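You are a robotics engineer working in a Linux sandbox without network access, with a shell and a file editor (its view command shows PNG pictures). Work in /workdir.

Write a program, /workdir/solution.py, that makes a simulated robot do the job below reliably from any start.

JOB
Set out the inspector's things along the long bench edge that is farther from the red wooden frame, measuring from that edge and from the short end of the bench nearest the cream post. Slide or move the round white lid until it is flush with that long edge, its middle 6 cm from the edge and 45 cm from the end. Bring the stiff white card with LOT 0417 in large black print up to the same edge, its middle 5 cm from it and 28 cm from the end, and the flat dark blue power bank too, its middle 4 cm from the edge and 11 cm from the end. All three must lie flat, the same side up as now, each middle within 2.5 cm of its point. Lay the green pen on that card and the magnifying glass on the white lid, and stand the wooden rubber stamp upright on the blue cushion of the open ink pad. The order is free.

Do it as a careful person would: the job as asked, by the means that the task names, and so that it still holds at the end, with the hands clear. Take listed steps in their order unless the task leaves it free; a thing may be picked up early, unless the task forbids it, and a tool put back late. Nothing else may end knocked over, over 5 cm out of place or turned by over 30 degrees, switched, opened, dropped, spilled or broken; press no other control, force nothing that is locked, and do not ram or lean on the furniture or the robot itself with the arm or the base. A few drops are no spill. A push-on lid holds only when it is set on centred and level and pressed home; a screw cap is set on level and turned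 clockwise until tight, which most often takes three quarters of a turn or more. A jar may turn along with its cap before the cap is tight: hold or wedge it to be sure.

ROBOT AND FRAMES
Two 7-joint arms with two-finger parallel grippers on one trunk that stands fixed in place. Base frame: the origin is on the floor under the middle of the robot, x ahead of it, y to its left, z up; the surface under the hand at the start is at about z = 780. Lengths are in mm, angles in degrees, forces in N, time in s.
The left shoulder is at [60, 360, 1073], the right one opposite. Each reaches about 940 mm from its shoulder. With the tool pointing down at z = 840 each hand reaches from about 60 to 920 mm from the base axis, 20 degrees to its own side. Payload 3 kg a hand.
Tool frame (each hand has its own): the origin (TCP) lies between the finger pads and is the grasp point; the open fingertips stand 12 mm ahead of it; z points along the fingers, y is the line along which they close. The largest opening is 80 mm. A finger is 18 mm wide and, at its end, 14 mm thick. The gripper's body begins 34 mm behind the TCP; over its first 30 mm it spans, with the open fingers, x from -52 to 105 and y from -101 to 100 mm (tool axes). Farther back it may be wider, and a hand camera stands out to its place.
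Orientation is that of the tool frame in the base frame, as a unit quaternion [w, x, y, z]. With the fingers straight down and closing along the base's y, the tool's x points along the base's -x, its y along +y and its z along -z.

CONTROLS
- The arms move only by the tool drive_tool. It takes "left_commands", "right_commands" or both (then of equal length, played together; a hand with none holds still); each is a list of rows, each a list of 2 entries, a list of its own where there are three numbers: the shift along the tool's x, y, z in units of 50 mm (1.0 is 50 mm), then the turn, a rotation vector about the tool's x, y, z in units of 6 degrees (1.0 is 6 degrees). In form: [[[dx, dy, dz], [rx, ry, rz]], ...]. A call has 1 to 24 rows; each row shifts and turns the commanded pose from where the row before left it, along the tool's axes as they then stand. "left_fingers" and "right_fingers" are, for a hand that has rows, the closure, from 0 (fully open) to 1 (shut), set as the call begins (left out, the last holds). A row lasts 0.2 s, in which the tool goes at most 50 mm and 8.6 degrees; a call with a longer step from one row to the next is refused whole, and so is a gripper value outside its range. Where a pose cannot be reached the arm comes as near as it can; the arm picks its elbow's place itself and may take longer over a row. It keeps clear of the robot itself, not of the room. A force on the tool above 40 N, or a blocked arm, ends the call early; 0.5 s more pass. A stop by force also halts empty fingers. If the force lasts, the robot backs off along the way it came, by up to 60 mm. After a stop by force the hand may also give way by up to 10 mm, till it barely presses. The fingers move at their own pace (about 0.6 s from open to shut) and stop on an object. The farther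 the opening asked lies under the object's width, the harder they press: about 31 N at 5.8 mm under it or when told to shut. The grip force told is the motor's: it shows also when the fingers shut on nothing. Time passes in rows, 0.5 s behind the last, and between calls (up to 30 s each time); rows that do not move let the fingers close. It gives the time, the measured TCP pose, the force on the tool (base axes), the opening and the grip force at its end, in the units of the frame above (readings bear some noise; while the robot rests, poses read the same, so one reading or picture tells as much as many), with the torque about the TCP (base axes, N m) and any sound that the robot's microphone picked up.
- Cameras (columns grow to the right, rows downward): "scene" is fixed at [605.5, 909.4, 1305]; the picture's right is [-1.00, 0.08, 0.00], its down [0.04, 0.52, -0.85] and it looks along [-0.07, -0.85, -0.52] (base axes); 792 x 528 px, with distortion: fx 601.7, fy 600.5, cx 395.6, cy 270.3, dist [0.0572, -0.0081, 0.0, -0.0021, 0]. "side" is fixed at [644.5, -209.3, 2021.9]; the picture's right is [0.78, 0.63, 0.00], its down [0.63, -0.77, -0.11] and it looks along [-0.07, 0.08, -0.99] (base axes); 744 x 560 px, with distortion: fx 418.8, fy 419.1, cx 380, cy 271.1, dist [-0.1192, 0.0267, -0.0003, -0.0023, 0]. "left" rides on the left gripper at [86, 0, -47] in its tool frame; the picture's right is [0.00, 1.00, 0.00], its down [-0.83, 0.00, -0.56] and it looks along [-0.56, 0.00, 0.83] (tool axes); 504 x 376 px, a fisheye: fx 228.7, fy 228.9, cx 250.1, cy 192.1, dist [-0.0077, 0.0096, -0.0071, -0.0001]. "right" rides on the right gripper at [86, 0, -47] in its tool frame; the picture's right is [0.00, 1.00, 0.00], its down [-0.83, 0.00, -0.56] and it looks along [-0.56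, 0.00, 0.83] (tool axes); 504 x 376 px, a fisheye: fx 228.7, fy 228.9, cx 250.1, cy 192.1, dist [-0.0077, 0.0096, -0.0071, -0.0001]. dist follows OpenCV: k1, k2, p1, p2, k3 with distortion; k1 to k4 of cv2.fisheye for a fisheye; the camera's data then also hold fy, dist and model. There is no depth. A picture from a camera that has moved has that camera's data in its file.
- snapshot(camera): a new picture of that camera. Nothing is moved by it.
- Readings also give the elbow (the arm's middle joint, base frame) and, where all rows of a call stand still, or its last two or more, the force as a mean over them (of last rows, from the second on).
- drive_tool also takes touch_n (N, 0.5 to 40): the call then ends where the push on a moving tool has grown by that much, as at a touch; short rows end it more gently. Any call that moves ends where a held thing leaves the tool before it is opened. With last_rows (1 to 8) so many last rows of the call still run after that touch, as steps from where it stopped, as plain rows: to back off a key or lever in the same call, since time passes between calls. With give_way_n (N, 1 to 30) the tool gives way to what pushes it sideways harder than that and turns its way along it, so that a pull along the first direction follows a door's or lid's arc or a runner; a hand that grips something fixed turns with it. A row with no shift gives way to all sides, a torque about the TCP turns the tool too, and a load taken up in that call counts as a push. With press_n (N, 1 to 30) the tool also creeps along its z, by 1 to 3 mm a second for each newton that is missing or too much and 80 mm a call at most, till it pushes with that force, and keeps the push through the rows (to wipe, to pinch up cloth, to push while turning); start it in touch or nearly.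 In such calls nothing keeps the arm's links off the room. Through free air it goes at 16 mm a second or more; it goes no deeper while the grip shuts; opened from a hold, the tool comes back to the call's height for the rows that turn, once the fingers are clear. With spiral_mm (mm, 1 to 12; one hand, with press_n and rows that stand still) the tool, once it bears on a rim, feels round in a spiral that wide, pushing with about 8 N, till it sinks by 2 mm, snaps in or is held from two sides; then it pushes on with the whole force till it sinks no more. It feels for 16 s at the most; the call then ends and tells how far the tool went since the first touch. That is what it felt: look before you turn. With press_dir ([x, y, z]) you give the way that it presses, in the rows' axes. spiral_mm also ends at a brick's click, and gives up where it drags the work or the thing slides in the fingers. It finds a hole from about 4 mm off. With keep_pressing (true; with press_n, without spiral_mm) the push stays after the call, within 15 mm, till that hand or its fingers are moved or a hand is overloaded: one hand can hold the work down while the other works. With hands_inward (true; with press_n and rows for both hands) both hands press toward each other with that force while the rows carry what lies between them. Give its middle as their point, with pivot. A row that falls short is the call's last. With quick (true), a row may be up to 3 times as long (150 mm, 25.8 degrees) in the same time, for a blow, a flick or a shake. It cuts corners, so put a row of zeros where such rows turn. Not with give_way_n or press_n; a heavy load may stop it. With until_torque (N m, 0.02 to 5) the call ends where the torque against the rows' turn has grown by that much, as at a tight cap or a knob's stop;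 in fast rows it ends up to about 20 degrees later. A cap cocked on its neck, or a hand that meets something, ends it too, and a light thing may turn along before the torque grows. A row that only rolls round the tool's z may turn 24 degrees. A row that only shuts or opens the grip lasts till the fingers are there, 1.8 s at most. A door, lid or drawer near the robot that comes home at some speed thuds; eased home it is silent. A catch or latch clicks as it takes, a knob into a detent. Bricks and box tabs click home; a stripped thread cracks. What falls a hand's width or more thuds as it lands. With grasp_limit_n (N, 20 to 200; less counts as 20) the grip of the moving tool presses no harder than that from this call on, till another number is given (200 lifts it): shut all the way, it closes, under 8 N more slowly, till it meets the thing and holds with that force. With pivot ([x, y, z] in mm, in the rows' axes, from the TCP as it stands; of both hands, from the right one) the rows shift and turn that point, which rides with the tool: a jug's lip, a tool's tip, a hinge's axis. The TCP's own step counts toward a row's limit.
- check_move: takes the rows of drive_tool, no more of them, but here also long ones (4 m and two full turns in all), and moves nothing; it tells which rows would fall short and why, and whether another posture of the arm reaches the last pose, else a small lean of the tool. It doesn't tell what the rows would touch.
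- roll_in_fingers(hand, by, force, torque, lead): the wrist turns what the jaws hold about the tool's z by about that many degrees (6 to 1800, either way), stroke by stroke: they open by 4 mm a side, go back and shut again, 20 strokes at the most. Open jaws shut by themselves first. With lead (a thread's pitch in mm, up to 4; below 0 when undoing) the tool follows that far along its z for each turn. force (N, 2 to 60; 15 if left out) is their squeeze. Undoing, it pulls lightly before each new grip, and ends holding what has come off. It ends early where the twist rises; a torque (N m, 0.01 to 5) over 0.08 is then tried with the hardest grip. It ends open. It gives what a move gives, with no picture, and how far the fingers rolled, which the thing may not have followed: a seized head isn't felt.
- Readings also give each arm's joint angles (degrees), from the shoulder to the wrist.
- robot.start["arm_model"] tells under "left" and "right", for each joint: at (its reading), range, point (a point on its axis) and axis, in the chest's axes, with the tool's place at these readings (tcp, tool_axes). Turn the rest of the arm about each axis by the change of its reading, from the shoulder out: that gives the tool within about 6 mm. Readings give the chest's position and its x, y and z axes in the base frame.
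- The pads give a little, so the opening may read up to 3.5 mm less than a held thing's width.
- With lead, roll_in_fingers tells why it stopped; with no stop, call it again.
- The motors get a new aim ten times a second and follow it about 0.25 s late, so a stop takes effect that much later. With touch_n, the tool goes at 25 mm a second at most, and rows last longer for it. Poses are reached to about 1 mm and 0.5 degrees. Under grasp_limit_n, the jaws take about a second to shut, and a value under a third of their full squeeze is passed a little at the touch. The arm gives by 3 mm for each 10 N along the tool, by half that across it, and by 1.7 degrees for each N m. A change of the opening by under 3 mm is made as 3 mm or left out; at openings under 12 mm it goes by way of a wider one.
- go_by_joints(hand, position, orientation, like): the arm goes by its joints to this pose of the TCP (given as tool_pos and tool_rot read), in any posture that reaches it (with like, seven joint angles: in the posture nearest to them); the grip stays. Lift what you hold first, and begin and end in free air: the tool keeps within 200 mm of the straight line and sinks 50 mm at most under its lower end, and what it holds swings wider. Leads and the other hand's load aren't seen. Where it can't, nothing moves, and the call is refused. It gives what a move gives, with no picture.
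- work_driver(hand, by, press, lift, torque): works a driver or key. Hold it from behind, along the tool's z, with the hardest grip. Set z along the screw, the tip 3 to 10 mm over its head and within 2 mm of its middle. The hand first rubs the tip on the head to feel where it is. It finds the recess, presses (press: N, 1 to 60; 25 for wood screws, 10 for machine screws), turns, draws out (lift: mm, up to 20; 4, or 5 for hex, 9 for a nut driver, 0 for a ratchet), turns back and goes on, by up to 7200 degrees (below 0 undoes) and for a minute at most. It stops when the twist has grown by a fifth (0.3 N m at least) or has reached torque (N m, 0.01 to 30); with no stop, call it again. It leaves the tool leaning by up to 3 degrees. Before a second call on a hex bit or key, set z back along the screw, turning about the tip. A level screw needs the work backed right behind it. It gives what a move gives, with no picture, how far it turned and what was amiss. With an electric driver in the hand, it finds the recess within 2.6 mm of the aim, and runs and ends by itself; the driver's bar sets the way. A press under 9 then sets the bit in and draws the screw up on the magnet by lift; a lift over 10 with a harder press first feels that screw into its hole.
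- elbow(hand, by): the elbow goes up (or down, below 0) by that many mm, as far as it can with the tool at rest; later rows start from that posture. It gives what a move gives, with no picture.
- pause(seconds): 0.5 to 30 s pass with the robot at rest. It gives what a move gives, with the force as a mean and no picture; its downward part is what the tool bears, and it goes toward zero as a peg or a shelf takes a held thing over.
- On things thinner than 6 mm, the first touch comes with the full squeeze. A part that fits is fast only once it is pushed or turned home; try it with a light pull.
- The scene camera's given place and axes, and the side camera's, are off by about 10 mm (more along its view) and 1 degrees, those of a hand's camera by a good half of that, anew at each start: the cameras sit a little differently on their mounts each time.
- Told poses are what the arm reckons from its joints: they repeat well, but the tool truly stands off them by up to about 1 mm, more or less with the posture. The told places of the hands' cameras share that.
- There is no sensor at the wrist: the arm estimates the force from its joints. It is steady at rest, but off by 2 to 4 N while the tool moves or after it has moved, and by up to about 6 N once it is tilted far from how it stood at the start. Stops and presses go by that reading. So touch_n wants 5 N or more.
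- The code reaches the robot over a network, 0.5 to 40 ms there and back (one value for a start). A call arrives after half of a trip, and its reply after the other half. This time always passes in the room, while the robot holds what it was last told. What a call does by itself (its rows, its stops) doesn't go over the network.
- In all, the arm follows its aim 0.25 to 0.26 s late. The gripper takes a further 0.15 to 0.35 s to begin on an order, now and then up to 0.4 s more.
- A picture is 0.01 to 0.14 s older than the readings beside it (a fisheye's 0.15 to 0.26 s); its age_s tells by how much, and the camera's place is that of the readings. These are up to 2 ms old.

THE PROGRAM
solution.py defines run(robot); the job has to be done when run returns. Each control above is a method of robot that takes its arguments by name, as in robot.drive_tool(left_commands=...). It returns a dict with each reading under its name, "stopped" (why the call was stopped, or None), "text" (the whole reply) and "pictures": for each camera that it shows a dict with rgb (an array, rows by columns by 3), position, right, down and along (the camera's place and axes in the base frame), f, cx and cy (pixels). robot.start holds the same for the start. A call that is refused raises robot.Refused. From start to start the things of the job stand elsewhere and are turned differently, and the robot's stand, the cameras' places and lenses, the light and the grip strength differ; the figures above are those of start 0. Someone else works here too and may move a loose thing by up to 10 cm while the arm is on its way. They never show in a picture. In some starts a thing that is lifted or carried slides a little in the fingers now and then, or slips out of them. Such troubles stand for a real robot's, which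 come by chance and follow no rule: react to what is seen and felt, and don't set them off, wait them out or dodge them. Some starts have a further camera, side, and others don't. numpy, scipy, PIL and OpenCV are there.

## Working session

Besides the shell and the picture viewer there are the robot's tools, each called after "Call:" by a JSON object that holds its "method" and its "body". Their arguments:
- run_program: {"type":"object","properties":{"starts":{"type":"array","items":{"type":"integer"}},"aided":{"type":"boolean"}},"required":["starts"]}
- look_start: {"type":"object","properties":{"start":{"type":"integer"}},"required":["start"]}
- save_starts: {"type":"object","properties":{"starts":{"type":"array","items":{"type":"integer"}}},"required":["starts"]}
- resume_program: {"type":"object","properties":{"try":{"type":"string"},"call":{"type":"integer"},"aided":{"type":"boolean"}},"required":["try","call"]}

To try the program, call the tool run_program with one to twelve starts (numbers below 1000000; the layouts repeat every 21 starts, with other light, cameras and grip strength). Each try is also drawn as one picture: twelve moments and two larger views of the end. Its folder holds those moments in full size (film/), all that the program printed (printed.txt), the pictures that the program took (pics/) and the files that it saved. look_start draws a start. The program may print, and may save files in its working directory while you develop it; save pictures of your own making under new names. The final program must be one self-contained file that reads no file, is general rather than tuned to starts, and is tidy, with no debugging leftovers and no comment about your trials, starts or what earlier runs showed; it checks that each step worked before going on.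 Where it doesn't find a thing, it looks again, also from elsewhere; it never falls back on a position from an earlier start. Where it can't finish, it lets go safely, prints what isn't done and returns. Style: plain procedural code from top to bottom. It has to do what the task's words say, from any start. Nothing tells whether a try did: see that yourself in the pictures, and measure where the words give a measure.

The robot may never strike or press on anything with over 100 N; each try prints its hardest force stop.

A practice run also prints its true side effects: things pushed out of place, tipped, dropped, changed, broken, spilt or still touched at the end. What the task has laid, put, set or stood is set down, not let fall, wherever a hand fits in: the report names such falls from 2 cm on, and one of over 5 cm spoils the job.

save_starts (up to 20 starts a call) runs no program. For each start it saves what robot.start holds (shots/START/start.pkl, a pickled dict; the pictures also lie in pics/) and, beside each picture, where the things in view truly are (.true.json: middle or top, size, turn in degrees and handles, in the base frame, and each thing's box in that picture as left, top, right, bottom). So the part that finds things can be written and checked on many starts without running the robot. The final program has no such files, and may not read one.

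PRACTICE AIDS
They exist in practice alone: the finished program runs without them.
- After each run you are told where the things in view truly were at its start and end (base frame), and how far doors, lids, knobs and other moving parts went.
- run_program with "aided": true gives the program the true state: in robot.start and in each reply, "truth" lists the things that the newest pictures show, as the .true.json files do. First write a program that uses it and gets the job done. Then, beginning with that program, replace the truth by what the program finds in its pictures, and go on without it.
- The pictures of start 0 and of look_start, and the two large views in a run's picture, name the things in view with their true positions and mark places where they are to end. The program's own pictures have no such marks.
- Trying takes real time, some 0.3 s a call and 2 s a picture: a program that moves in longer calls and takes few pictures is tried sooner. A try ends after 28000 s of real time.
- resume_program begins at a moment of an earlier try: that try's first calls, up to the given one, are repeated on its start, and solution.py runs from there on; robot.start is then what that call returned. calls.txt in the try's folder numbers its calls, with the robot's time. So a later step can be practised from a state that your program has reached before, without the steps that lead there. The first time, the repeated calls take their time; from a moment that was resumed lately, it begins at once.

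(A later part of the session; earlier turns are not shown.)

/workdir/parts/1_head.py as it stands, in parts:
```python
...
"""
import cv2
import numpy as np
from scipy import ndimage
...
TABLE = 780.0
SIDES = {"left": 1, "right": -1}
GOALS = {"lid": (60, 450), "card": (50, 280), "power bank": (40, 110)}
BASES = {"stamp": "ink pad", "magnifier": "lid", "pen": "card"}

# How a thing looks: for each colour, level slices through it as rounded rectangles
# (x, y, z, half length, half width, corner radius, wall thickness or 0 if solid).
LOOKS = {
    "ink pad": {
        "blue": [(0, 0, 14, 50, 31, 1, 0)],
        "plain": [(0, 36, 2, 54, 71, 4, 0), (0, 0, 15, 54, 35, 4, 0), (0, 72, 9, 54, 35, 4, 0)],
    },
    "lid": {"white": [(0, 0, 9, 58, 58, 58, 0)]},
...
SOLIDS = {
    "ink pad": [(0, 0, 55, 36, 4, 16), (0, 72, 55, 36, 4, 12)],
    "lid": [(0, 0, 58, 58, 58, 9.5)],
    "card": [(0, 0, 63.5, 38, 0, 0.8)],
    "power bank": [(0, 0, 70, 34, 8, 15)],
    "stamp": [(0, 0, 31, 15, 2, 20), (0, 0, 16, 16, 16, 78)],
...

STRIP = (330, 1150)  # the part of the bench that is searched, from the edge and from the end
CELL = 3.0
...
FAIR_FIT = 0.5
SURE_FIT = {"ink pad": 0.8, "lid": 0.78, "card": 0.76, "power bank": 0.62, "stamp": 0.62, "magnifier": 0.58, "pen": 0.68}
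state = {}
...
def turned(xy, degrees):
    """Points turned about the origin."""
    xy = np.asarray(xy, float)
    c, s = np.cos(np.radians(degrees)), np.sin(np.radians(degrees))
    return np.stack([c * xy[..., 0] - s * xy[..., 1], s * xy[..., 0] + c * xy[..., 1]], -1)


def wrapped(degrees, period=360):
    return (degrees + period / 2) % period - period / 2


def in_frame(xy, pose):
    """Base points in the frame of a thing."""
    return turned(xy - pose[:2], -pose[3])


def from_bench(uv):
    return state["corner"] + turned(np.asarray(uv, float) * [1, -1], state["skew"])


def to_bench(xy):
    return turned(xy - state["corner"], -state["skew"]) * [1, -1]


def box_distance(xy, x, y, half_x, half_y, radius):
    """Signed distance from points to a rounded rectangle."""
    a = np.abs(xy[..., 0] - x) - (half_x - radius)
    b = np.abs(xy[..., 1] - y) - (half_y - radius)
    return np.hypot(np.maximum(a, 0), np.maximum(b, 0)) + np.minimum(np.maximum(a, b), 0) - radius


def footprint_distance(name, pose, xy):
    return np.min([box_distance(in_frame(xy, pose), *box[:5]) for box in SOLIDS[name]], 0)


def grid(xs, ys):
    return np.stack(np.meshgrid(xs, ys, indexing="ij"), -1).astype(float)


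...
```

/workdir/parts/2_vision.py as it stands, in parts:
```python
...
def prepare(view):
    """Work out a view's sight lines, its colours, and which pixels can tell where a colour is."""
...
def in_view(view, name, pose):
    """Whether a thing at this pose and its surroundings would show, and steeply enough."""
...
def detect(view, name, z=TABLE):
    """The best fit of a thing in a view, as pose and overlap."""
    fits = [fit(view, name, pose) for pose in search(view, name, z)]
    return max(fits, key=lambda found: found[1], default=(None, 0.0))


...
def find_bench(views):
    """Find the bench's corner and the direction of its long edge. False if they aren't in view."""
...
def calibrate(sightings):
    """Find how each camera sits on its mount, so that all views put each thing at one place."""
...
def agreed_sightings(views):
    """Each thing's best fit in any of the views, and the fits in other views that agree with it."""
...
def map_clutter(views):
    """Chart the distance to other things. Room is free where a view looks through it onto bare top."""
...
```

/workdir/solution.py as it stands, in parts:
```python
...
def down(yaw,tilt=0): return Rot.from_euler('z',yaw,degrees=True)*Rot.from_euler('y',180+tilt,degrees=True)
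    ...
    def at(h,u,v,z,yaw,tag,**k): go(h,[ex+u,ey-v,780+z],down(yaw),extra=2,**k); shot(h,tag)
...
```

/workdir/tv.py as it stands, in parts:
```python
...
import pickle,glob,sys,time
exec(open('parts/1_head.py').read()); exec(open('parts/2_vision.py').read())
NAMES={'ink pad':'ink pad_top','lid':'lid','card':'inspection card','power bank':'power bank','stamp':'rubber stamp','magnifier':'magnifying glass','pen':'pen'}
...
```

```bash
cd /workdir && python3 - <<'E'
s=open('parts/1_head.py').read()
s=s.replace('import cv2\n','from itertools import product\n\nimport cv2\n')
s=s.replace('BASES = {"stamp": "ink pad", "magnifier": "lid", "pen": "card"}\n','''BASES = {"stamp": "ink pad", "magnifier": "lid", "pen": "card"}
ORDER = ("lid", "power bank", "card", "stamp", "magnifier", "pen")
''')
s=s.replace('(0, 0, 55, 36, 4, 16), (0, 72, 55, 36, 4, 12)','(0, 0, 55, 36, 4, 14), (0, 72, 55, 36, 4, 14)')
s=s.replace('STRIP = (','''# Things that are lifted: places to grip along them, the fingertips' height, the opening, the width.
GRIPS = {
    "power bank": ((0, -15, 15), 3, 80, 68),
    "stamp": ((0,), 45, 56, 31),
    "magnifier": ((-8, -18), 2, 44, 16),
    "pen": ((0, -15, 15), 2, 36, 10.5),
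}
# Ways to lie on a base, the best first: shifts along the thing, shifts across it, and turns.
RESTS = {
    "stamp": ((0, -10, 10), (0, -6, 6), (0, -12, 12)),
    "magnifier": ((-8, 0, -16), (0, -8, 8), range(0, 180, 15)),
    "pen": ((0, -10, 10), (0, -10, 10), (0, -10, 10, -20, 20)),
}

# The hand as discs: the body (x, y, z, radius in the tool frame), and a finger from its inner face.
BODY = [(0, y, -34, 33) for y in (-70, -35, 0, 35, 70)] + [(-22, 0, -34, 31), (50, 0, -34, 22), (84, 0, -34, 22),
                                                           (0, 0, -130, 52)]
FINGER = [(7, 12, 10), (14, -10, 15)]
SHOULDER = np.array([60, 360, 1073])
TILTS = (0, -8, -15, -25, 12, 24)
LANES = (140, 100, 65, 35)
HOVER = TABLE + 125
PARKED = {"left": np.array([330.0, 580, 1050, 0, 0]), "right": np.array([330.0, -580, 1050, 0, 0])}
# Where the bench is looked at from: the hand, its bench coordinates, its height and its yaw.
STATIONS = [
    ("right", 150, 520, 220, 75), ("right", 110, 620, 260, 0), ("right", 150, 620, 200, -70),
    ("right", 110, 900, 260, 0), ("right", 150, 900, 200, 75),
    ("left", 150, 190, 200, -75), ("left", 110, 280, 260, 0), ("left", 150, 440, 220, 75),
]
AMPLE, ENOUGH, BRUSHING = 15, 4, -6  # margins of room and reach

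STRIP = (''')
s=s.replace('def grid(','''def stepped(waypoints, stride):
    """Poses along straight legs, at most a stride and a small turn apart."""
    poses = []
    for a, b in zip(waypoints, waypoints[1:]):
        steps = max(np.linalg.norm(b[:3] - a[:3]) / stride, np.linalg.norm(b[3:] - a[3:]) / 6.5, 1)
        poses.extend(np.linspace(a, b, int(np.ceil(steps)) + 1)[1:])
    return np.array(poses)


def raised(pose, z):
    return np.r_[pose[:2], z, pose[3:]]


def grid(''')
open('parts/1_head.py','w').write(s)
E
cat > parts/3_track.py <<'E'
# ---------------------------------------------------------------- keeping track of the things

def support(name, xy):
    """The flat thing that a loose thing rests on with its middle at xy, if any, and its height."""
    if name in BASES:
        for other, pose in state["things"].items():
            if other not in BASES and footprint_distance(other, pose, xy) < 0:
                return other, pose[2] + SOLIDS[other][0][5]
    return None, TABLE


def settled(view, name, pose, overlap):
    """A fit, made again at the height of what the thing turns out to rest on."""
    z = support(name, pose[:2])[1]
    return (pose, overlap) if abs(z - pose[2]) < 2 else fit(view, name, raised(pose, z))


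def observe(view):
    """Update the things' poses from a view. A thing that isn't where it should be is forgotten."""
    things, seen = state["things"], set()
    for name in LOOKS:
        known = things.get(name)
        if known is not None and not in_view(view, name, known):
            continue
        pose, overlap = (None, 0.0) if known is None else settled(view, name, *fit(view, name, known))
        found = overlap > FAIR_FIT and np.linalg.norm(pose[:2] - known[:2]) < 15
        if overlap < SURE_FIT[name] + 0.05:
            elsewhere, better = detect(view, name)
            if better > FAIR_FIT:
                elsewhere, better = settled(view, name, elsewhere, better)
            if better > overlap + 0.1 * found:
                found = found and better <= SURE_FIT[name]
                pose, overlap = (pose, overlap) if found else (elsewhere, better)
        taken = pose is not None and name not in BASES and any(
            footprint_distance(other, things[other], pose[:2]) < 0 for other in things
            if other != name and other not in BASES)
        if found or (overlap > SURE_FIT[name] and not taken):
            span = np.linalg.norm(view["origin"] - pose[:3])
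            if known is None or span < 1.2 * state["spans"][name] or np.linalg.norm(pose[:2] - known[:2]) > span / 35:
                things[name], state["spans"][name] = pose, span
            seen.add(name)
        elif known is not None and np.linalg.norm(view["origin"] - known[:3]) < 330:
            state["last known"][name] = things.pop(name)
    return seen


def is_done(name):
    things = state["things"]
    if name not in things:
        return False
    if name in GOALS:
        return bool((np.abs(to_bench(things[name][:2]) - GOALS[name]) < (6, 15)).all())
    base = BASES[name]
    if not is_ready(name):
        return False
    shift, turn = in_frame(things[name][:2], things[base]), things[name][3] - things[base][3]
    if name == "stamp":
        corners = shift + turned(grid((-31, 31), (-15, 15)), turn)
        return bool((np.abs(corners) < (48, 29)).all())
    return bool(footprint_distance(base, things[base], things[name][:2]) < (-30 if name == "magnifier" else -18))


def is_ready(name):
    """Whether the thing is found, and the base that it goes on is in its place."""
    base = BASES.get(name)
    return name in state["things"] and (base is None or (is_done(base) if base in GOALS else base in state["things"]))


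E
cat > parts/4_plan.py <<'E'
# ---------------------------------------------------------------- room and reach

def tool_rotation(poses):
    return Rotation.from_euler("ZY", poses[..., 3:] + [0, 180], degrees=True)


def wrist_roll(hand, poses):
    """How far the arm's last joint is from the middle of its range."""
    azimuth = np.degrees(np.arctan2(poses[..., 1] - SHOULDER[1] * SIDES[hand], poses[..., 0] - SHOULDER[0]))
    return poses[..., 3] - azimuth + 45 * SIDES[hand]


def unwound(hand, poses):
    """The same poses, with the whole turns of yaw that the wrist can follow."""
    poses, roll = np.array(poses, float), wrist_roll(hand, np.asarray(poses))
    poses[..., 3] += wrapped(roll) - roll
    return poses


def as_discs(centres, radii):
    return np.dstack([centres, np.broadcast_to(radii, centres.shape[:2])])


def hand_discs(poses, gap):
    """The hand at each pose as level discs: x, y, the height of the underside, and the radius."""
    parts = np.array(BODY + [(0, side * (gap / 2 + y), z, radius) for side in (1, -1) for y, z, radius in FINGER])
    centres = poses[:, None, :3] + parts[:, :3] @ tool_rotation(poses).as_matrix().transpose(0, 2, 1)
    centres[..., 2] -= parts[:, 3] * np.abs(np.sin(np.radians(poses[:, 4:])))
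    return as_discs(centres, parts[:, 3])


def thing_discs(name, poses):
    """A thing at each pose as level discs."""
    parts = []
    for x, y, half_x, half_y, radius, _ in SOLIDS[name]:
        xs, ys = (np.linspace(-half, half, 1 + int(np.ceil(half / 8))) for half in (half_x - radius, half_y - radius))
        parts += [(x + a, y + b, radius) for a in xs for b in ys]
    parts = np.array(parts)
    shifts = turned(parts[:, :2], poses[:, 3:4])
    return as_discs(poses[:, None, :3] + np.pad(shifts, ((0, 0), (0, 0), (0, 1))), parts[:, 2])


def gap_to(name, pose, discs):
    """How far discs are from a thing. Heights are known better, so room above it counts more."""
    xy = in_frame(discs[..., :2], pose)
    return np.min([np.maximum(box_distance(xy, *box[:5]) - discs[..., 3], 3 * (discs[..., 2] - pose[2] - box[5]))
                   for box in SOLIDS[name]], 0)


def clearance(discs, ignore):
    """For each set of discs, the least distance to the clutter and to the things not ignored."""
    cells = np.moveaxis(to_bench(discs[..., :2]) + 300, -1, 0) / CELL
    gaps = [ndimage.map_coordinates(state["clutter"], cells, order=1, mode="nearest") - discs[..., 3]]
    gaps += [gap_to(name, pose, discs) for name, pose in state["things"].items() if name not in ignore]
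    return np.min(gaps, (0, 2))


def arm_margin(hand, poses, gap, ignore):
    """For each pose, the least of the hand's clearance, the reach to spare and the roll to spare."""
    axis = tool_rotation(poses).apply([0, 0, 1])
    flange = poses[:, :3] - 207 * axis - SHOULDER * [1, SIDES[hand], 1]
    along = (flange * axis).sum(1)
    stretch = np.hypot(along, np.linalg.norm(flange - along[:, None] * axis, axis=1) - 88)
    discs = hand_discs(poses, gap)
    return np.min([clearance(discs, ignore), discs[:, :len(BODY), 2].min(1) - TABLE,
                   (710 - stretch) / 2, (150 - np.abs(wrist_roll(hand, poses))) / 2], 0)


def toll(margins, wanted=AMPLE):
    """The cost of a way along which there are these margins."""
    lack = np.maximum(wanted - margins, 0)
    return lack.max() + 0.1 * lack.sum()


def posture_cost(hand, poses):
    """Prefer an upright hand, an easy wrist, and to go on as the hand now stands."""
    change = np.abs(poses[:, 3:] - hand_pose(hand)[3:]).sum(1)
    return (0.15 * np.abs(poses[:, 4]) + 0.008 * np.abs(wrist_roll(hand, poses) - 45 * SIDES[hand])
            + (np.minimum(0.05 * change, 1.5) if hand == state["working"] else 2))


def best_route(start, end, margins_at):
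    """The best way between two poses of a hand: straight, or by a lane along the bench's edge."""
    routes = [[start, end]]
    for lane in LANES:
        a, b = (np.r_[from_bench([lane, to_bench(pose[:2])[1]]), pose[2:]] for pose in (start, end))
        routes += [[start, a, *turn, b, end] for turn in ([], [np.r_[a[:3], b[3:]]], [np.r_[b[:3], a[3:]]])]
    options = []
    for route in routes:
        margins = margins_at(stepped(route, 15))
        options.append((toll(margins) + 0.03 * len(margins), margins.min(), route))
    return min(options, key=lambda option: option[0])


# ---------------------------------------------------------------- planning a step

def goal_spots(name):
    """Poses in which a thing would be set out, each followed by a cost."""
    if name in GOALS:
        yaws = (state["skew"] + 90, state["skew"] - 90) if name in GRIPS else (state["things"][name][3],)
        return np.array([(*from_bench(np.add(GOALS[name], (0, shift))), TABLE, yaw, 0.5 * abs(shift))
                         for shift in (0, -5, 5, -10, 10) for yaw in yaws])
    base = state["things"][BASES[name]]
    spots = []
    for along, across, turn, flip in product(*RESTS[name], (0, 180)):
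        yaw = base[3] + turn + flip
        cost = 0.3 * np.hypot(along - RESTS[name][0][0], across) + (0 if name == "magnifier" else 0.2 * abs(turn))
        spots.append((*(base[:2] + turned((along, across), yaw)), base[2] + SOLIDS[BASES[name]][0][5], yaw, cost))
    spots = np.array(spots)
    discs = thing_discs(name, spots)
    spots[:, 4] += 0.15 * np.maximum(discs[..., 3] - to_bench(discs[..., :2])[..., 0], 0).max(1)
    return spots


def aside_spots(name, keep_clear):
    """Free poses for a thing that has to wait, clear of some discs; the nearer its goal, the better."""
    pose = state["things"][name]
    goal = GOALS.get(name) or GOALS.get(BASES[name]) or to_bench(pose[:2])
    spots = np.array([(*from_bench((u, v)), TABLE, pose[3] + turn, 0.03 * np.hypot(u - goal[0], v - goal[1]))
                      for u in range(40, 260, 20) for v in range(80, 1000, 20)
                      for turn in ((0, 45, -45, 90, -90) if name in BASES else (0,))])
    discs = thing_discs(name, spots)
    free = (clearance(discs, {name}) > 8) & ((to_bench(discs[..., :2]).min(2) - discs[..., 3]).min(1) > 0)
    for other in GOALS:
        if other != name and other in state["things"] and not is_done(other):
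            free &= gap_to(other, goal_spots(other)[0], discs).min(1) > 12
    spots = spots[free][np.argsort(spots[free, 4])]
    return np.array([spot for spot in spots[:600] if gap_to(name, spot, keep_clear).min(initial=99) > 8])


def plan_carry(name, spots, ignore, onto):
    """Choose the hand, the grip, the spot and the way to lift a thing and set it down."""
    pose = state["things"][name]
    offsets, tips, opening, width = GRIPS[name]
    turns = range(0, 360, 15) if name == "stamp" else (0, 180)
    offset, turn, tilt, index = np.array(list(product(offsets, turns, TILTS, range(len(spots))))).T
    height = tips + 12 * np.cos(np.radians(tilt)) + 9 * np.abs(np.sin(np.radians(tilt)))
    spot_room = clearance(thing_discs(name, spots), ignore | {name, onto})[index]

    def gripping(hand, at):
        xy = at[..., :2] + offset[:, None] * turned((1, 0), at[..., 3])
        return unwound(hand, np.column_stack([xy, at[..., 2] + height, at[..., 3] + turn, tilt]))

    options = []
    for hand in SIDES:
        picks, places = gripping(hand, pose), gripping(hand, spots[index])
        margins = np.min([arm_margin(hand, picks, opening, ignore | {name, support(name, pose[:2])[0]}),
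                          arm_margin(hand, places, opening, ignore | {name, onto}), spot_room], 0)
        costs = (2 * np.maximum(AMPLE - margins, 0) + spots[index, 4] + 0.15 * np.abs(offset - offsets[0])
                 + posture_cost(hand, picks) + 0.015 * np.abs(places[:, 3] - picks[:, 3]))
        options += [(costs[i], margins[i], hand, picks[i], places[i], spots[index[i], :4]) for i in costs.argsort()[:4]]

    plans = []
    for cost, margin, hand, pick, place, spot in sorted(options, key=lambda option: option[0])[:4]:
        def margins_at(poses):
            held = carried(pose, pick, poses)
            return np.min([arm_margin(hand, poses, width, ignore | {name}), to_bench(held[:, :2]).min(1) / 3 + 5,
                           clearance(thing_discs(name, held), ignore | {name})], 0)

        for lift in (30, 50, 105):
            z = pick[2] - pose[2] + TABLE + lift
            way_cost, way_margin, route = best_route(raised(pick, z), raised(place, z), margins_at)
            plans.append({"cost": cost + way_cost + 0.2 * lift, "margin": min(margin, way_margin), "name": name,
                          "hand": hand, "start": pick, "route": route, "end": place, "spot": spot, "gap": opening})
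    plan = min(plans, key=lambda option: option["cost"])
    plan["swept"] = np.vstack([*hand_discs(np.array([plan["start"], plan["end"]]), opening),
                               *thing_discs(name, plan["spot"][None])])
    return plan


def carried(pose, pick, poses):
    """Where a thing that was gripped at pick is, for each pose of the hand."""
    turn = poses[:, 3] - pick[3]
    return np.column_stack([poses[:, :2] + turned(pose[:2] - pick[:2], turn),
                            poses[:, 2] + pose[2] - pick[2], pose[3] + turn])


def slide_path(name, spots, ignore):
    """The best way along the top to one of the spots: its margin, its first leg and its poses."""
    pose = state["things"][name]
    allowance = np.clip(ENOUGH + 2 - clearance(thing_discs(name, pose[None]), ignore)[0], 0, 10)
    options = []
    for spot in spots[:25]:
        end, leg = np.r_[spot[:2], pose[2:]], spot[:2] - pose[:2]
        vias = [leg]
        if np.linalg.norm(leg) > 30:
            vias += [leg / 2 + side * turned(leg, 90) / np.linalg.norm(leg) for side in (-90, -50, -25, 25, 50, 90)]
            vias += [corner for corner in (leg * (1, 0), leg * (0, 1)) if np.linalg.norm(corner) > 8]
        for via in vias:
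            if via is leg or to_bench(pose[:2] + via).min() > 35:
                path = stepped([pose, pose + np.r_[via, 0, 0], end], 8)
                margins = clearance(thing_discs(name, path), ignore) + allowance
                length = np.linalg.norm(via) + np.linalg.norm(leg - via)
                options.append((toll(margins, 9) + spot[4] + 0.04 * length, margins.min(), via, path))
    return min(options, key=lambda option: option[0])[1:]


def plan_slide(name, spots, ignore):
    """Plan one stroke with the shut fingers on top of a thing, which follows them only in part."""
    pose, ignore = state["things"][name], ignore | {name}
    path_margin, leg, path = slide_path(name, spots, ignore)
    distance = np.linalg.norm(leg) + 1e-6
    reaches = np.arange(60)
    room = reaches[footprint_distance(name, pose, pose[:2] + reaches[:, None] * leg / distance) < -14].max()
    options = []
    for hand, share, yaw in product(SIDES, (1, 0.5, 0), range(0, 360, 30)):
        behind = share * min(0.35 * distance, room, 28)
        travel = min(distance / FOLLOW + 1, (behind + room) / 0.55)
        poses = unwound(hand, [(*(pose[:2] + (t - behind) * leg / distance), pose[2] + SOLIDS[name][0][5] + 12, yaw, 0)
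                               for t in np.linspace(0, travel, 5)])
        poses[:, 3] = poses[0, 3]
        margin = arm_margin(hand, poses, 0, ignore).min()
        options.append({
            "cost": 2 * max(AMPLE - margin, 0) + 4 * (1 - share) + posture_cost(hand, poses)[0],
            "margin": min(margin, path_margin), "name": name, "hand": hand, "start": poses[0], "end": poses[-1],
            "spot": pose + np.r_[0.65 * travel * leg / distance, 0, 0], "gap": 0,
            "left to go": np.linalg.norm(path[-1] - pose)})
    plan = min(options, key=lambda option: option["cost"])
    plan["swept"] = np.vstack([*hand_discs(stepped([plan["start"], plan["end"]], 20), 0), *thing_discs(name, path)])
    return plan


def plan_move(name, spots, ignore=frozenset(), onto=None):
    return plan_carry(name, spots, ignore, onto) if name in GRIPS else plan_slide(name, spots, ignore)


def making_room(name, waiting):
    """Plans that would help a thing to its goal: to move what is in its way, or to bring it nearer."""
    pose, spots = state["things"][name], goal_spots(name)
    loose = [other for other in waiting if other != name]
    swept = plan_move(name, spots, set(loose), BASES.get(name))["swept"]
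    for other in loose:
        if gap_to(other, state["things"][other], swept).min() < ENOUGH:
            aside = aside_spots(other, swept)
            if len(aside):
                yield plan_move(other, aside[:120])
    if name in GRIPS:
        aside = aside_spots(name, np.zeros((0, 4)))
        far = np.linalg.norm(pose[:2] - spots[0, :2])
        nearer = [spot for spot in aside if np.linalg.norm(spot[:2] - spots[0, :2]) < far - 100]
        if nearer:
            yield plan_move(name, np.array(nearer[::len(nearer) // 120 + 1]))


def next_plan():
    """The next step of the job, or None if there is none to be taken."""
    waiting = [name for name in ORDER if name in state["things"] and state["tries"][name] < MOST_TRIES
               and (not is_done(name) or name == state["sliding"])]
    plans = []
    for name in filter(is_ready, waiting):
        plan = plan_move(name, goal_spots(name), onto=BASES.get(name))
        if is_done(name) and (plan["left to go"] < 4 or plan["margin"] < ENOUGH):
            continue
        if plan["margin"] >= ENOUGH:
            return plan
        plans.append(plan)
    for plan in plans:
        for other_plan in making_room(plan["name"], [name for name in waiting if not is_done(name)]):
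            if other_plan["margin"] >= ENOUGH:
                return other_plan
    return max((plan for plan in plans if plan["margin"] > BRUSHING), key=lambda plan: plan["margin"], default=None)


E
cat > parts/5_move.py <<'E'
# ---------------------------------------------------------------- moving

def reading(hand, key):
    return state["readings"][f"{hand}_{key}"]


def hand_rotation(hand):
    return Rotation.from_quat(np.roll(reading(hand, "tool_rot"), -1))


def hand_pose(hand):
    axes = hand_rotation(hand).as_matrix()
    angles = np.degrees([np.arctan2(-axes[0, 1], axes[1, 1]), np.arcsin(axes[2, 0])])
    return unwound(hand, np.r_[reading(hand, "tool_pos"), angles])


def drive(robot, hand, waypoints, stride=40, rest=0, **options):
    """Take a hand through poses in straight lines, and rest for some rows. False if it was stopped."""
    start = hand_pose(hand)
    position, rotation, rows = start[:3], hand_rotation(hand), []
    for pose in stepped([start, *waypoints], stride):
        turn = rotation.inv() * tool_rotation(pose)
        rows.append([(rotation.inv().apply(pose[:3] - position) / 50).tolist(),
                     (turn.as_rotvec(degrees=True) / 6).tolist()])
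        position, rotation = pose[:3], tool_rotation(pose)
    rows += [STILL] * rest
    for first in range(0, len(rows), 24):
        state["readings"] = robot.drive_tool(**{f"{hand}_commands": rows[first:first + 24]}, **options)
        if state["readings"]["stopped"]:
            return False
    return True


def is_at(hand, pose, mm, degrees):
    off = hand_pose(hand) - pose
    return np.linalg.norm(off[:3]) < mm and np.linalg.norm(off[3:]) < degrees


def set_fingers(robot, hand, gap):
    state["readings"] = robot.drive_tool(**{f"{hand}_commands": [STILL] * 3, f"{hand}_fingers": 1 - gap / 80})


def rise(robot, hand):
    """Lift an empty hand straight up, clear of the things."""
    if hand_pose(hand)[2] < HOVER - 10:
        drive(robot, hand, [raised(hand_pose(hand), HOVER)], 20, rest=2)


def travel(robot, hand, pose, **options):
    """Take an empty hand to a pose above the things, with the other hand out of the way."""
    if state["working"] not in (hand, None):
        park(robot, state["working"])
    state["working"] = hand
    for _ in range(2):
        rise(robot, hand)
        route = best_route(hand_pose(hand), pose, lambda poses: arm_margin(hand, poses, 80, set()))[2]
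        drive(robot, hand, route[1:], rest=2, **options)
        if is_at(hand, pose, 6, 3):
            return True
    return False


def park(robot, hand):
    travel(robot, hand, PARKED[hand])
    state["working"] = None


def feel_down(robot, hand, pose, beyond):
    """Lower a hand to a pose, and gently up to beyond it. Gives the height of a touch, or None."""
    if (drive(robot, hand, [raised(pose, pose[2] + 8)], 20, touch_n=9)
            and drive(robot, hand, [raised(pose, pose[2] - beyond)], 1.5, touch_n=5)):
        return None
    return hand_pose(hand)[2]


def snapshot(robot, hand):
    picture = robot.snapshot(camera=hand)["pictures"][hand]
    return prepare({"hand": hand, "picture": picture, "tcp": hand_pose(hand)[:3],
                    "tool": hand_rotation(hand).as_matrix(), "gap": reading(hand, "finger_gap")})


def look(robot, hand):
    state["seen"] = observe(snapshot(robot, hand))


def go_to_station(robot, hand, u, v, height, yaw):
    pose = unwound(hand, [*from_bench((u, v)), TABLE + height, yaw + state["skew"], 0])
    travel(robot, hand, pose, **{f"{hand}_fingers": 0})


# ---------------------------------------------------------------- the steps of the job

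def survey(robot):
    """Find the bench, calibrate the cameras, and chart the things and the clutter."""
    for back in (0, 80, 160):
        views = []
        for hand, side in SIDES.items():
            drive(robot, hand, [raised(hand_pose(hand), 1080), np.array([380 - back, 330 * side, 1080, 0, 0])], rest=2)
            views.append(snapshot(robot, hand))
        if find_bench(views):
            break
    else:
        return False
    drive(robot, "left", [PARKED["left"]])
    for station in STATIONS:
        go_to_station(robot, *station)
        views.append(snapshot(robot, station[0]))
    for _ in range(2):
        sightings = agreed_sightings([prepare(view) for view in views])
        calibrate(sightings)
        find_bench([prepare(view) for view in views])
    for view, name, pose in sightings:
        span = np.linalg.norm(view["origin"] - pose[:3])
        if span < state["spans"].get(name, np.inf):
            state["things"][name], state["spans"][name] = fit(view, name, pose)[0], span
    map_clutter(views)
    return True


def look_for(robot, name):
    """Look for a thing from around where it last was, then from all along the bench."""
    stations = list(STATIONS)
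    if name in state["last known"]:
        v = to_bench(state["last known"][name][:2])[1]
        hand = "left" if v < 560 else "right"
        stations = [(hand, 110, v, 230, 0), (hand, 150, v, 190, 50 * SIDES[hand])] + sorted(
            stations, key=lambda station: abs(station[2] - v))
    stations += [("left" if v < 560 else "right", 100, v, 170, 0) for v in range(100, 1100, 150)]
    for station in stations:
        go_to_station(robot, *station)
        look(robot, station[0])
        if name in state["things"]:
            return True
    return False


def expect(name, pose):
    state["things"][name], state["spans"][name] = np.array(pose), np.inf


def slide(robot, plan):
    """Press the shut fingers lightly on a thing and draw it along."""
    hand, start = plan["hand"], plan["start"]
    touch = feel_down(robot, hand, start, 4)
    if touch is not None and touch < start[2] + 4:
        drive(robot, hand, [raised(start, touch - 3), raised(plan["end"], touch - 3)], 2.5)
        expect(plan["name"], plan["spot"])


def carry(robot, plan):
    """Grip a thing, carry it low, and set it down. If the way is barred, it is put back."""
    name, hand, pick, route = plan["name"], plan["hand"], plan["start"], plan["route"]
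    pose = state["things"][name]

    def holding():
        return abs(reading(hand, "finger_gap") - GRIPS[name][3]) < 6

    touch = feel_down(robot, hand, pick, 0)
    if touch is not None and touch > pick[2] + 3:
        return
    set_fingers(robot, hand, 0)
    if holding():
        arrived = drive(robot, hand, route[:1], 8) and drive(robot, hand, route[1:], 18)
        if holding() and arrived and is_at(hand, route[-1], 8, 4):
            feel_down(robot, hand, plan["end"], plan["spot"][2] - TABLE + 5)
        elif holding():
            passed = stepped([pick, *route], 18)
            passed = passed[:np.linalg.norm(passed - hand_pose(hand), axis=1).argmin() + 1]
            drive(robot, hand, [raised(at, route[0][2]) for at in passed[::-1]], 20)
            feel_down(robot, hand, pick, 5)
        now = carried(pose, pick, hand_pose(hand)[None])[0]
        expect(name, raised(now, support(name, now[:2])[1]))
    set_fingers(robot, hand, plan["gap"])


def take_step(robot, plan):
    """Carry out a plan if its thing has just been seen from above; else go there first. Then look."""
    name, hand, above = plan["name"], plan["hand"], raised(plan["start"], HOVER)
    fingers = {f"{hand}_fingers": 1 - plan["gap"] / 80}
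    checked = name in state["seen"] and is_at(hand, above, 30 if name in GRIPS else 120, 35)
    arrived = travel(robot, hand, above, **fingers)
    state["tries"][name] += 1
    if checked and arrived:
        (carry if name in GRIPS else slide)(robot, plan)
        state["sliding"] = None if name in GRIPS else name
        rise(robot, hand)
    look(robot, hand)


def set_out(robot):
    """Take steps until a look over the whole row shows nothing more to do."""
    given_up, inspected = set(), False
    while True:
        missing = [name for name in LOOKS if name not in state["things"] and name not in given_up]
        plan = None if missing else next_plan()
        if missing:
            if not look_for(robot, missing[0]) or state["searches"] > MOST_TRIES:
                given_up.add(missing[0])
            state["searches"] += 1
        elif plan:
            take_step(robot, plan)
            inspected = False
        elif inspected:
            return
        else:
            for v in (580, 420, 200):
                go_to_station(robot, "left", 100, v, 190, 0)
                look(robot, "left")
            inspected = True


def run(robot):
    state.clear()
    state.update({
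        "readings": robot.start, "working": None, "sliding": None, "tries": dict.fromkeys(ORDER, 0), "searches": 0,
        "mount": {hand: np.zeros(6) for hand in SIDES}, "corner": np.array([0.0, 2000]), "skew": 0.0,
        "things": {}, "spans": {}, "last known": {}, "seen": set(), "templates": {}, "clutter": np.full((2, 2), 999.0),
    })
    try:
        if survey(robot):
            set_out(robot)
            park(robot, state["working"])
    except robot.Refused as refusal:
        print("The robot refused a move:", refusal)
    undone = [name for name in ORDER if not is_done(name)]
    print("Not done: " + ", ".join(undone) if undone else "All six things are set out.")
E
python3 - <<'E'
s=open('/workdir/parts/1_head.py').read()
s=s.replace('STRIP = (','FOLLOW = 0.8  # the most that a dragged thing follows of the fingers\' way\nMOST_TRIES = 24\nSTILL = [[0, 0, 0], [0, 0, 0]]\n\nSTRIP = (')
open('/workdir/parts/1_head.py','w').write(s)
E
cat > dev.py <<'E'
# ---- dev only
import pickle, time as _time
np.set_printoptions(suppress=True, precision=1, linewidth=220)
_TN={'lid':'lid','card':'inspection card','power bank':'power bank','stamp':'rubber stamp','magnifier':'magnifying glass','pen':'pen','ink pad':'ink pad'}
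_log=open('dev.txt','w'); _T={}; _VIEWS=[]
def _p(*a): print(*a,file=_log,flush=True)
class _Proxy:
    def __init__(s,r): s.r=r; s.start=r.start; s.Refused=r.Refused; s.n=0
    def __getattr__(s,k):
        def f(**a):
            s.n+=1; r=getattr(s.r,k)(**a)
            for t in r.get('truth',[]):
                for n,tn in _TN.items():
                    if t['name']==tn and (('top' in t)==(n=='ink pad')):
                        c=t.get('centre',t.get('top')); new=np.array([*c,t['yaw'],t.get('tilt',0)])
                        if n in _T and np.abs(new-_T[n]).max()>1.5: _p('      TRUE',n,_T[n],'->',new)
                        _T[n]=new
            if k=='drive_tool':
                h='left' if 'left_commands' in a else 'right'
                _p(f"    {s.n} t{r['time']:.0f} {h[0]} n{len(a[h+'_commands'])}",{x:y for x,y in a.items() if 'comm' not in x} or '',np.array(r[h+'_tool_pos']),'F',np.array(r[h+'_force']),'gap',r[h+'_finger_gap'],'q7',r[h+'_joint angles'][6],('STOP '+r['stopped'][:90]) if r['stopped'] else '', r.get('sound') or '')
            return r
        return f
_observe,_next_plan,_run,_snapshot=observe,next_plan,run,snapshot
def observe(view):
    before={n:p.copy() for n,p in state['things'].items()}
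    _VIEWS.append(dict(view={k:view[k] for k in('hand','picture','tcp','tool','gap')},before=before,truth=dict(_T)))
    seen=_observe(view); out=[]
    for n in LOOKS:
        p=state['things'].get(n)
        if p is None: out.append(n+' MISSING')
        elif n in seen and (n not in before or np.abs(p-before[n]).max()>0):
            out.append(f"{n} {to_bench(p[:2])} z{p[2]-TABLE:.0f} y{p[3]:.0f}"+(f" e{p[:2]-_T[n][:2]}" if n in _T else ''))
    _p(f'  look#{len(_VIEWS)-1}','; '.join(out)); return seen
def next_plan():
    t=_time.time(); p=_next_plan()
    if p: _p(f"PLAN {p['name']} {p['hand']} m{p['margin']:.1f} c{p['cost']:.1f} from",to_bench(p['start'][:2]),p['start'][2:]-[TABLE,0,0],'to',to_bench(p['end'][:2]),p['end'][2:]-[TABLE,0,0],'spot',to_bench(p['spot'][:2]),round(p['spot'][3]),('route',[to_bench(q[:2]).round().tolist() for q in p['route'][1:-1]],round(p['route'][0][2]-TABLE)) if 'route' in p else '',f'{_time.time()-t:.1f}s')
    else: _p('PLAN none')
    return p
def run(robot):
    px=_Proxy(robot)
    try: _run(px)
    finally:
        pickle.dump(dict(views=_VIEWS,state={k:v for k,v in state.items() if k not in('templates','readings')}),open('dev.pkl','wb'))
    print('calls',px.n,'time',state['readings']['time'],'tries',list(state['tries'].values()),'searches',state['searches'])
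E
cat > build.py <<'E'
import glob,sys
s='\n\n\n'.join(open(f).read().strip('\n') for f in sorted(glob.glob('parts/*.py')))+'\n'
open('final.py','w').write(s)
open('solution.py','w').write(s+('\n\n'+open('dev.py').read() if 'dev' in sys.argv else ''))
print(len(s.splitlines()),'lines')
E
python3 build.py dev && python3 -c "import final" && python3 -m pyflakes final.py 2>&1 | head
```

```text
1011 lines
python3.13: No module named pyflakes
```

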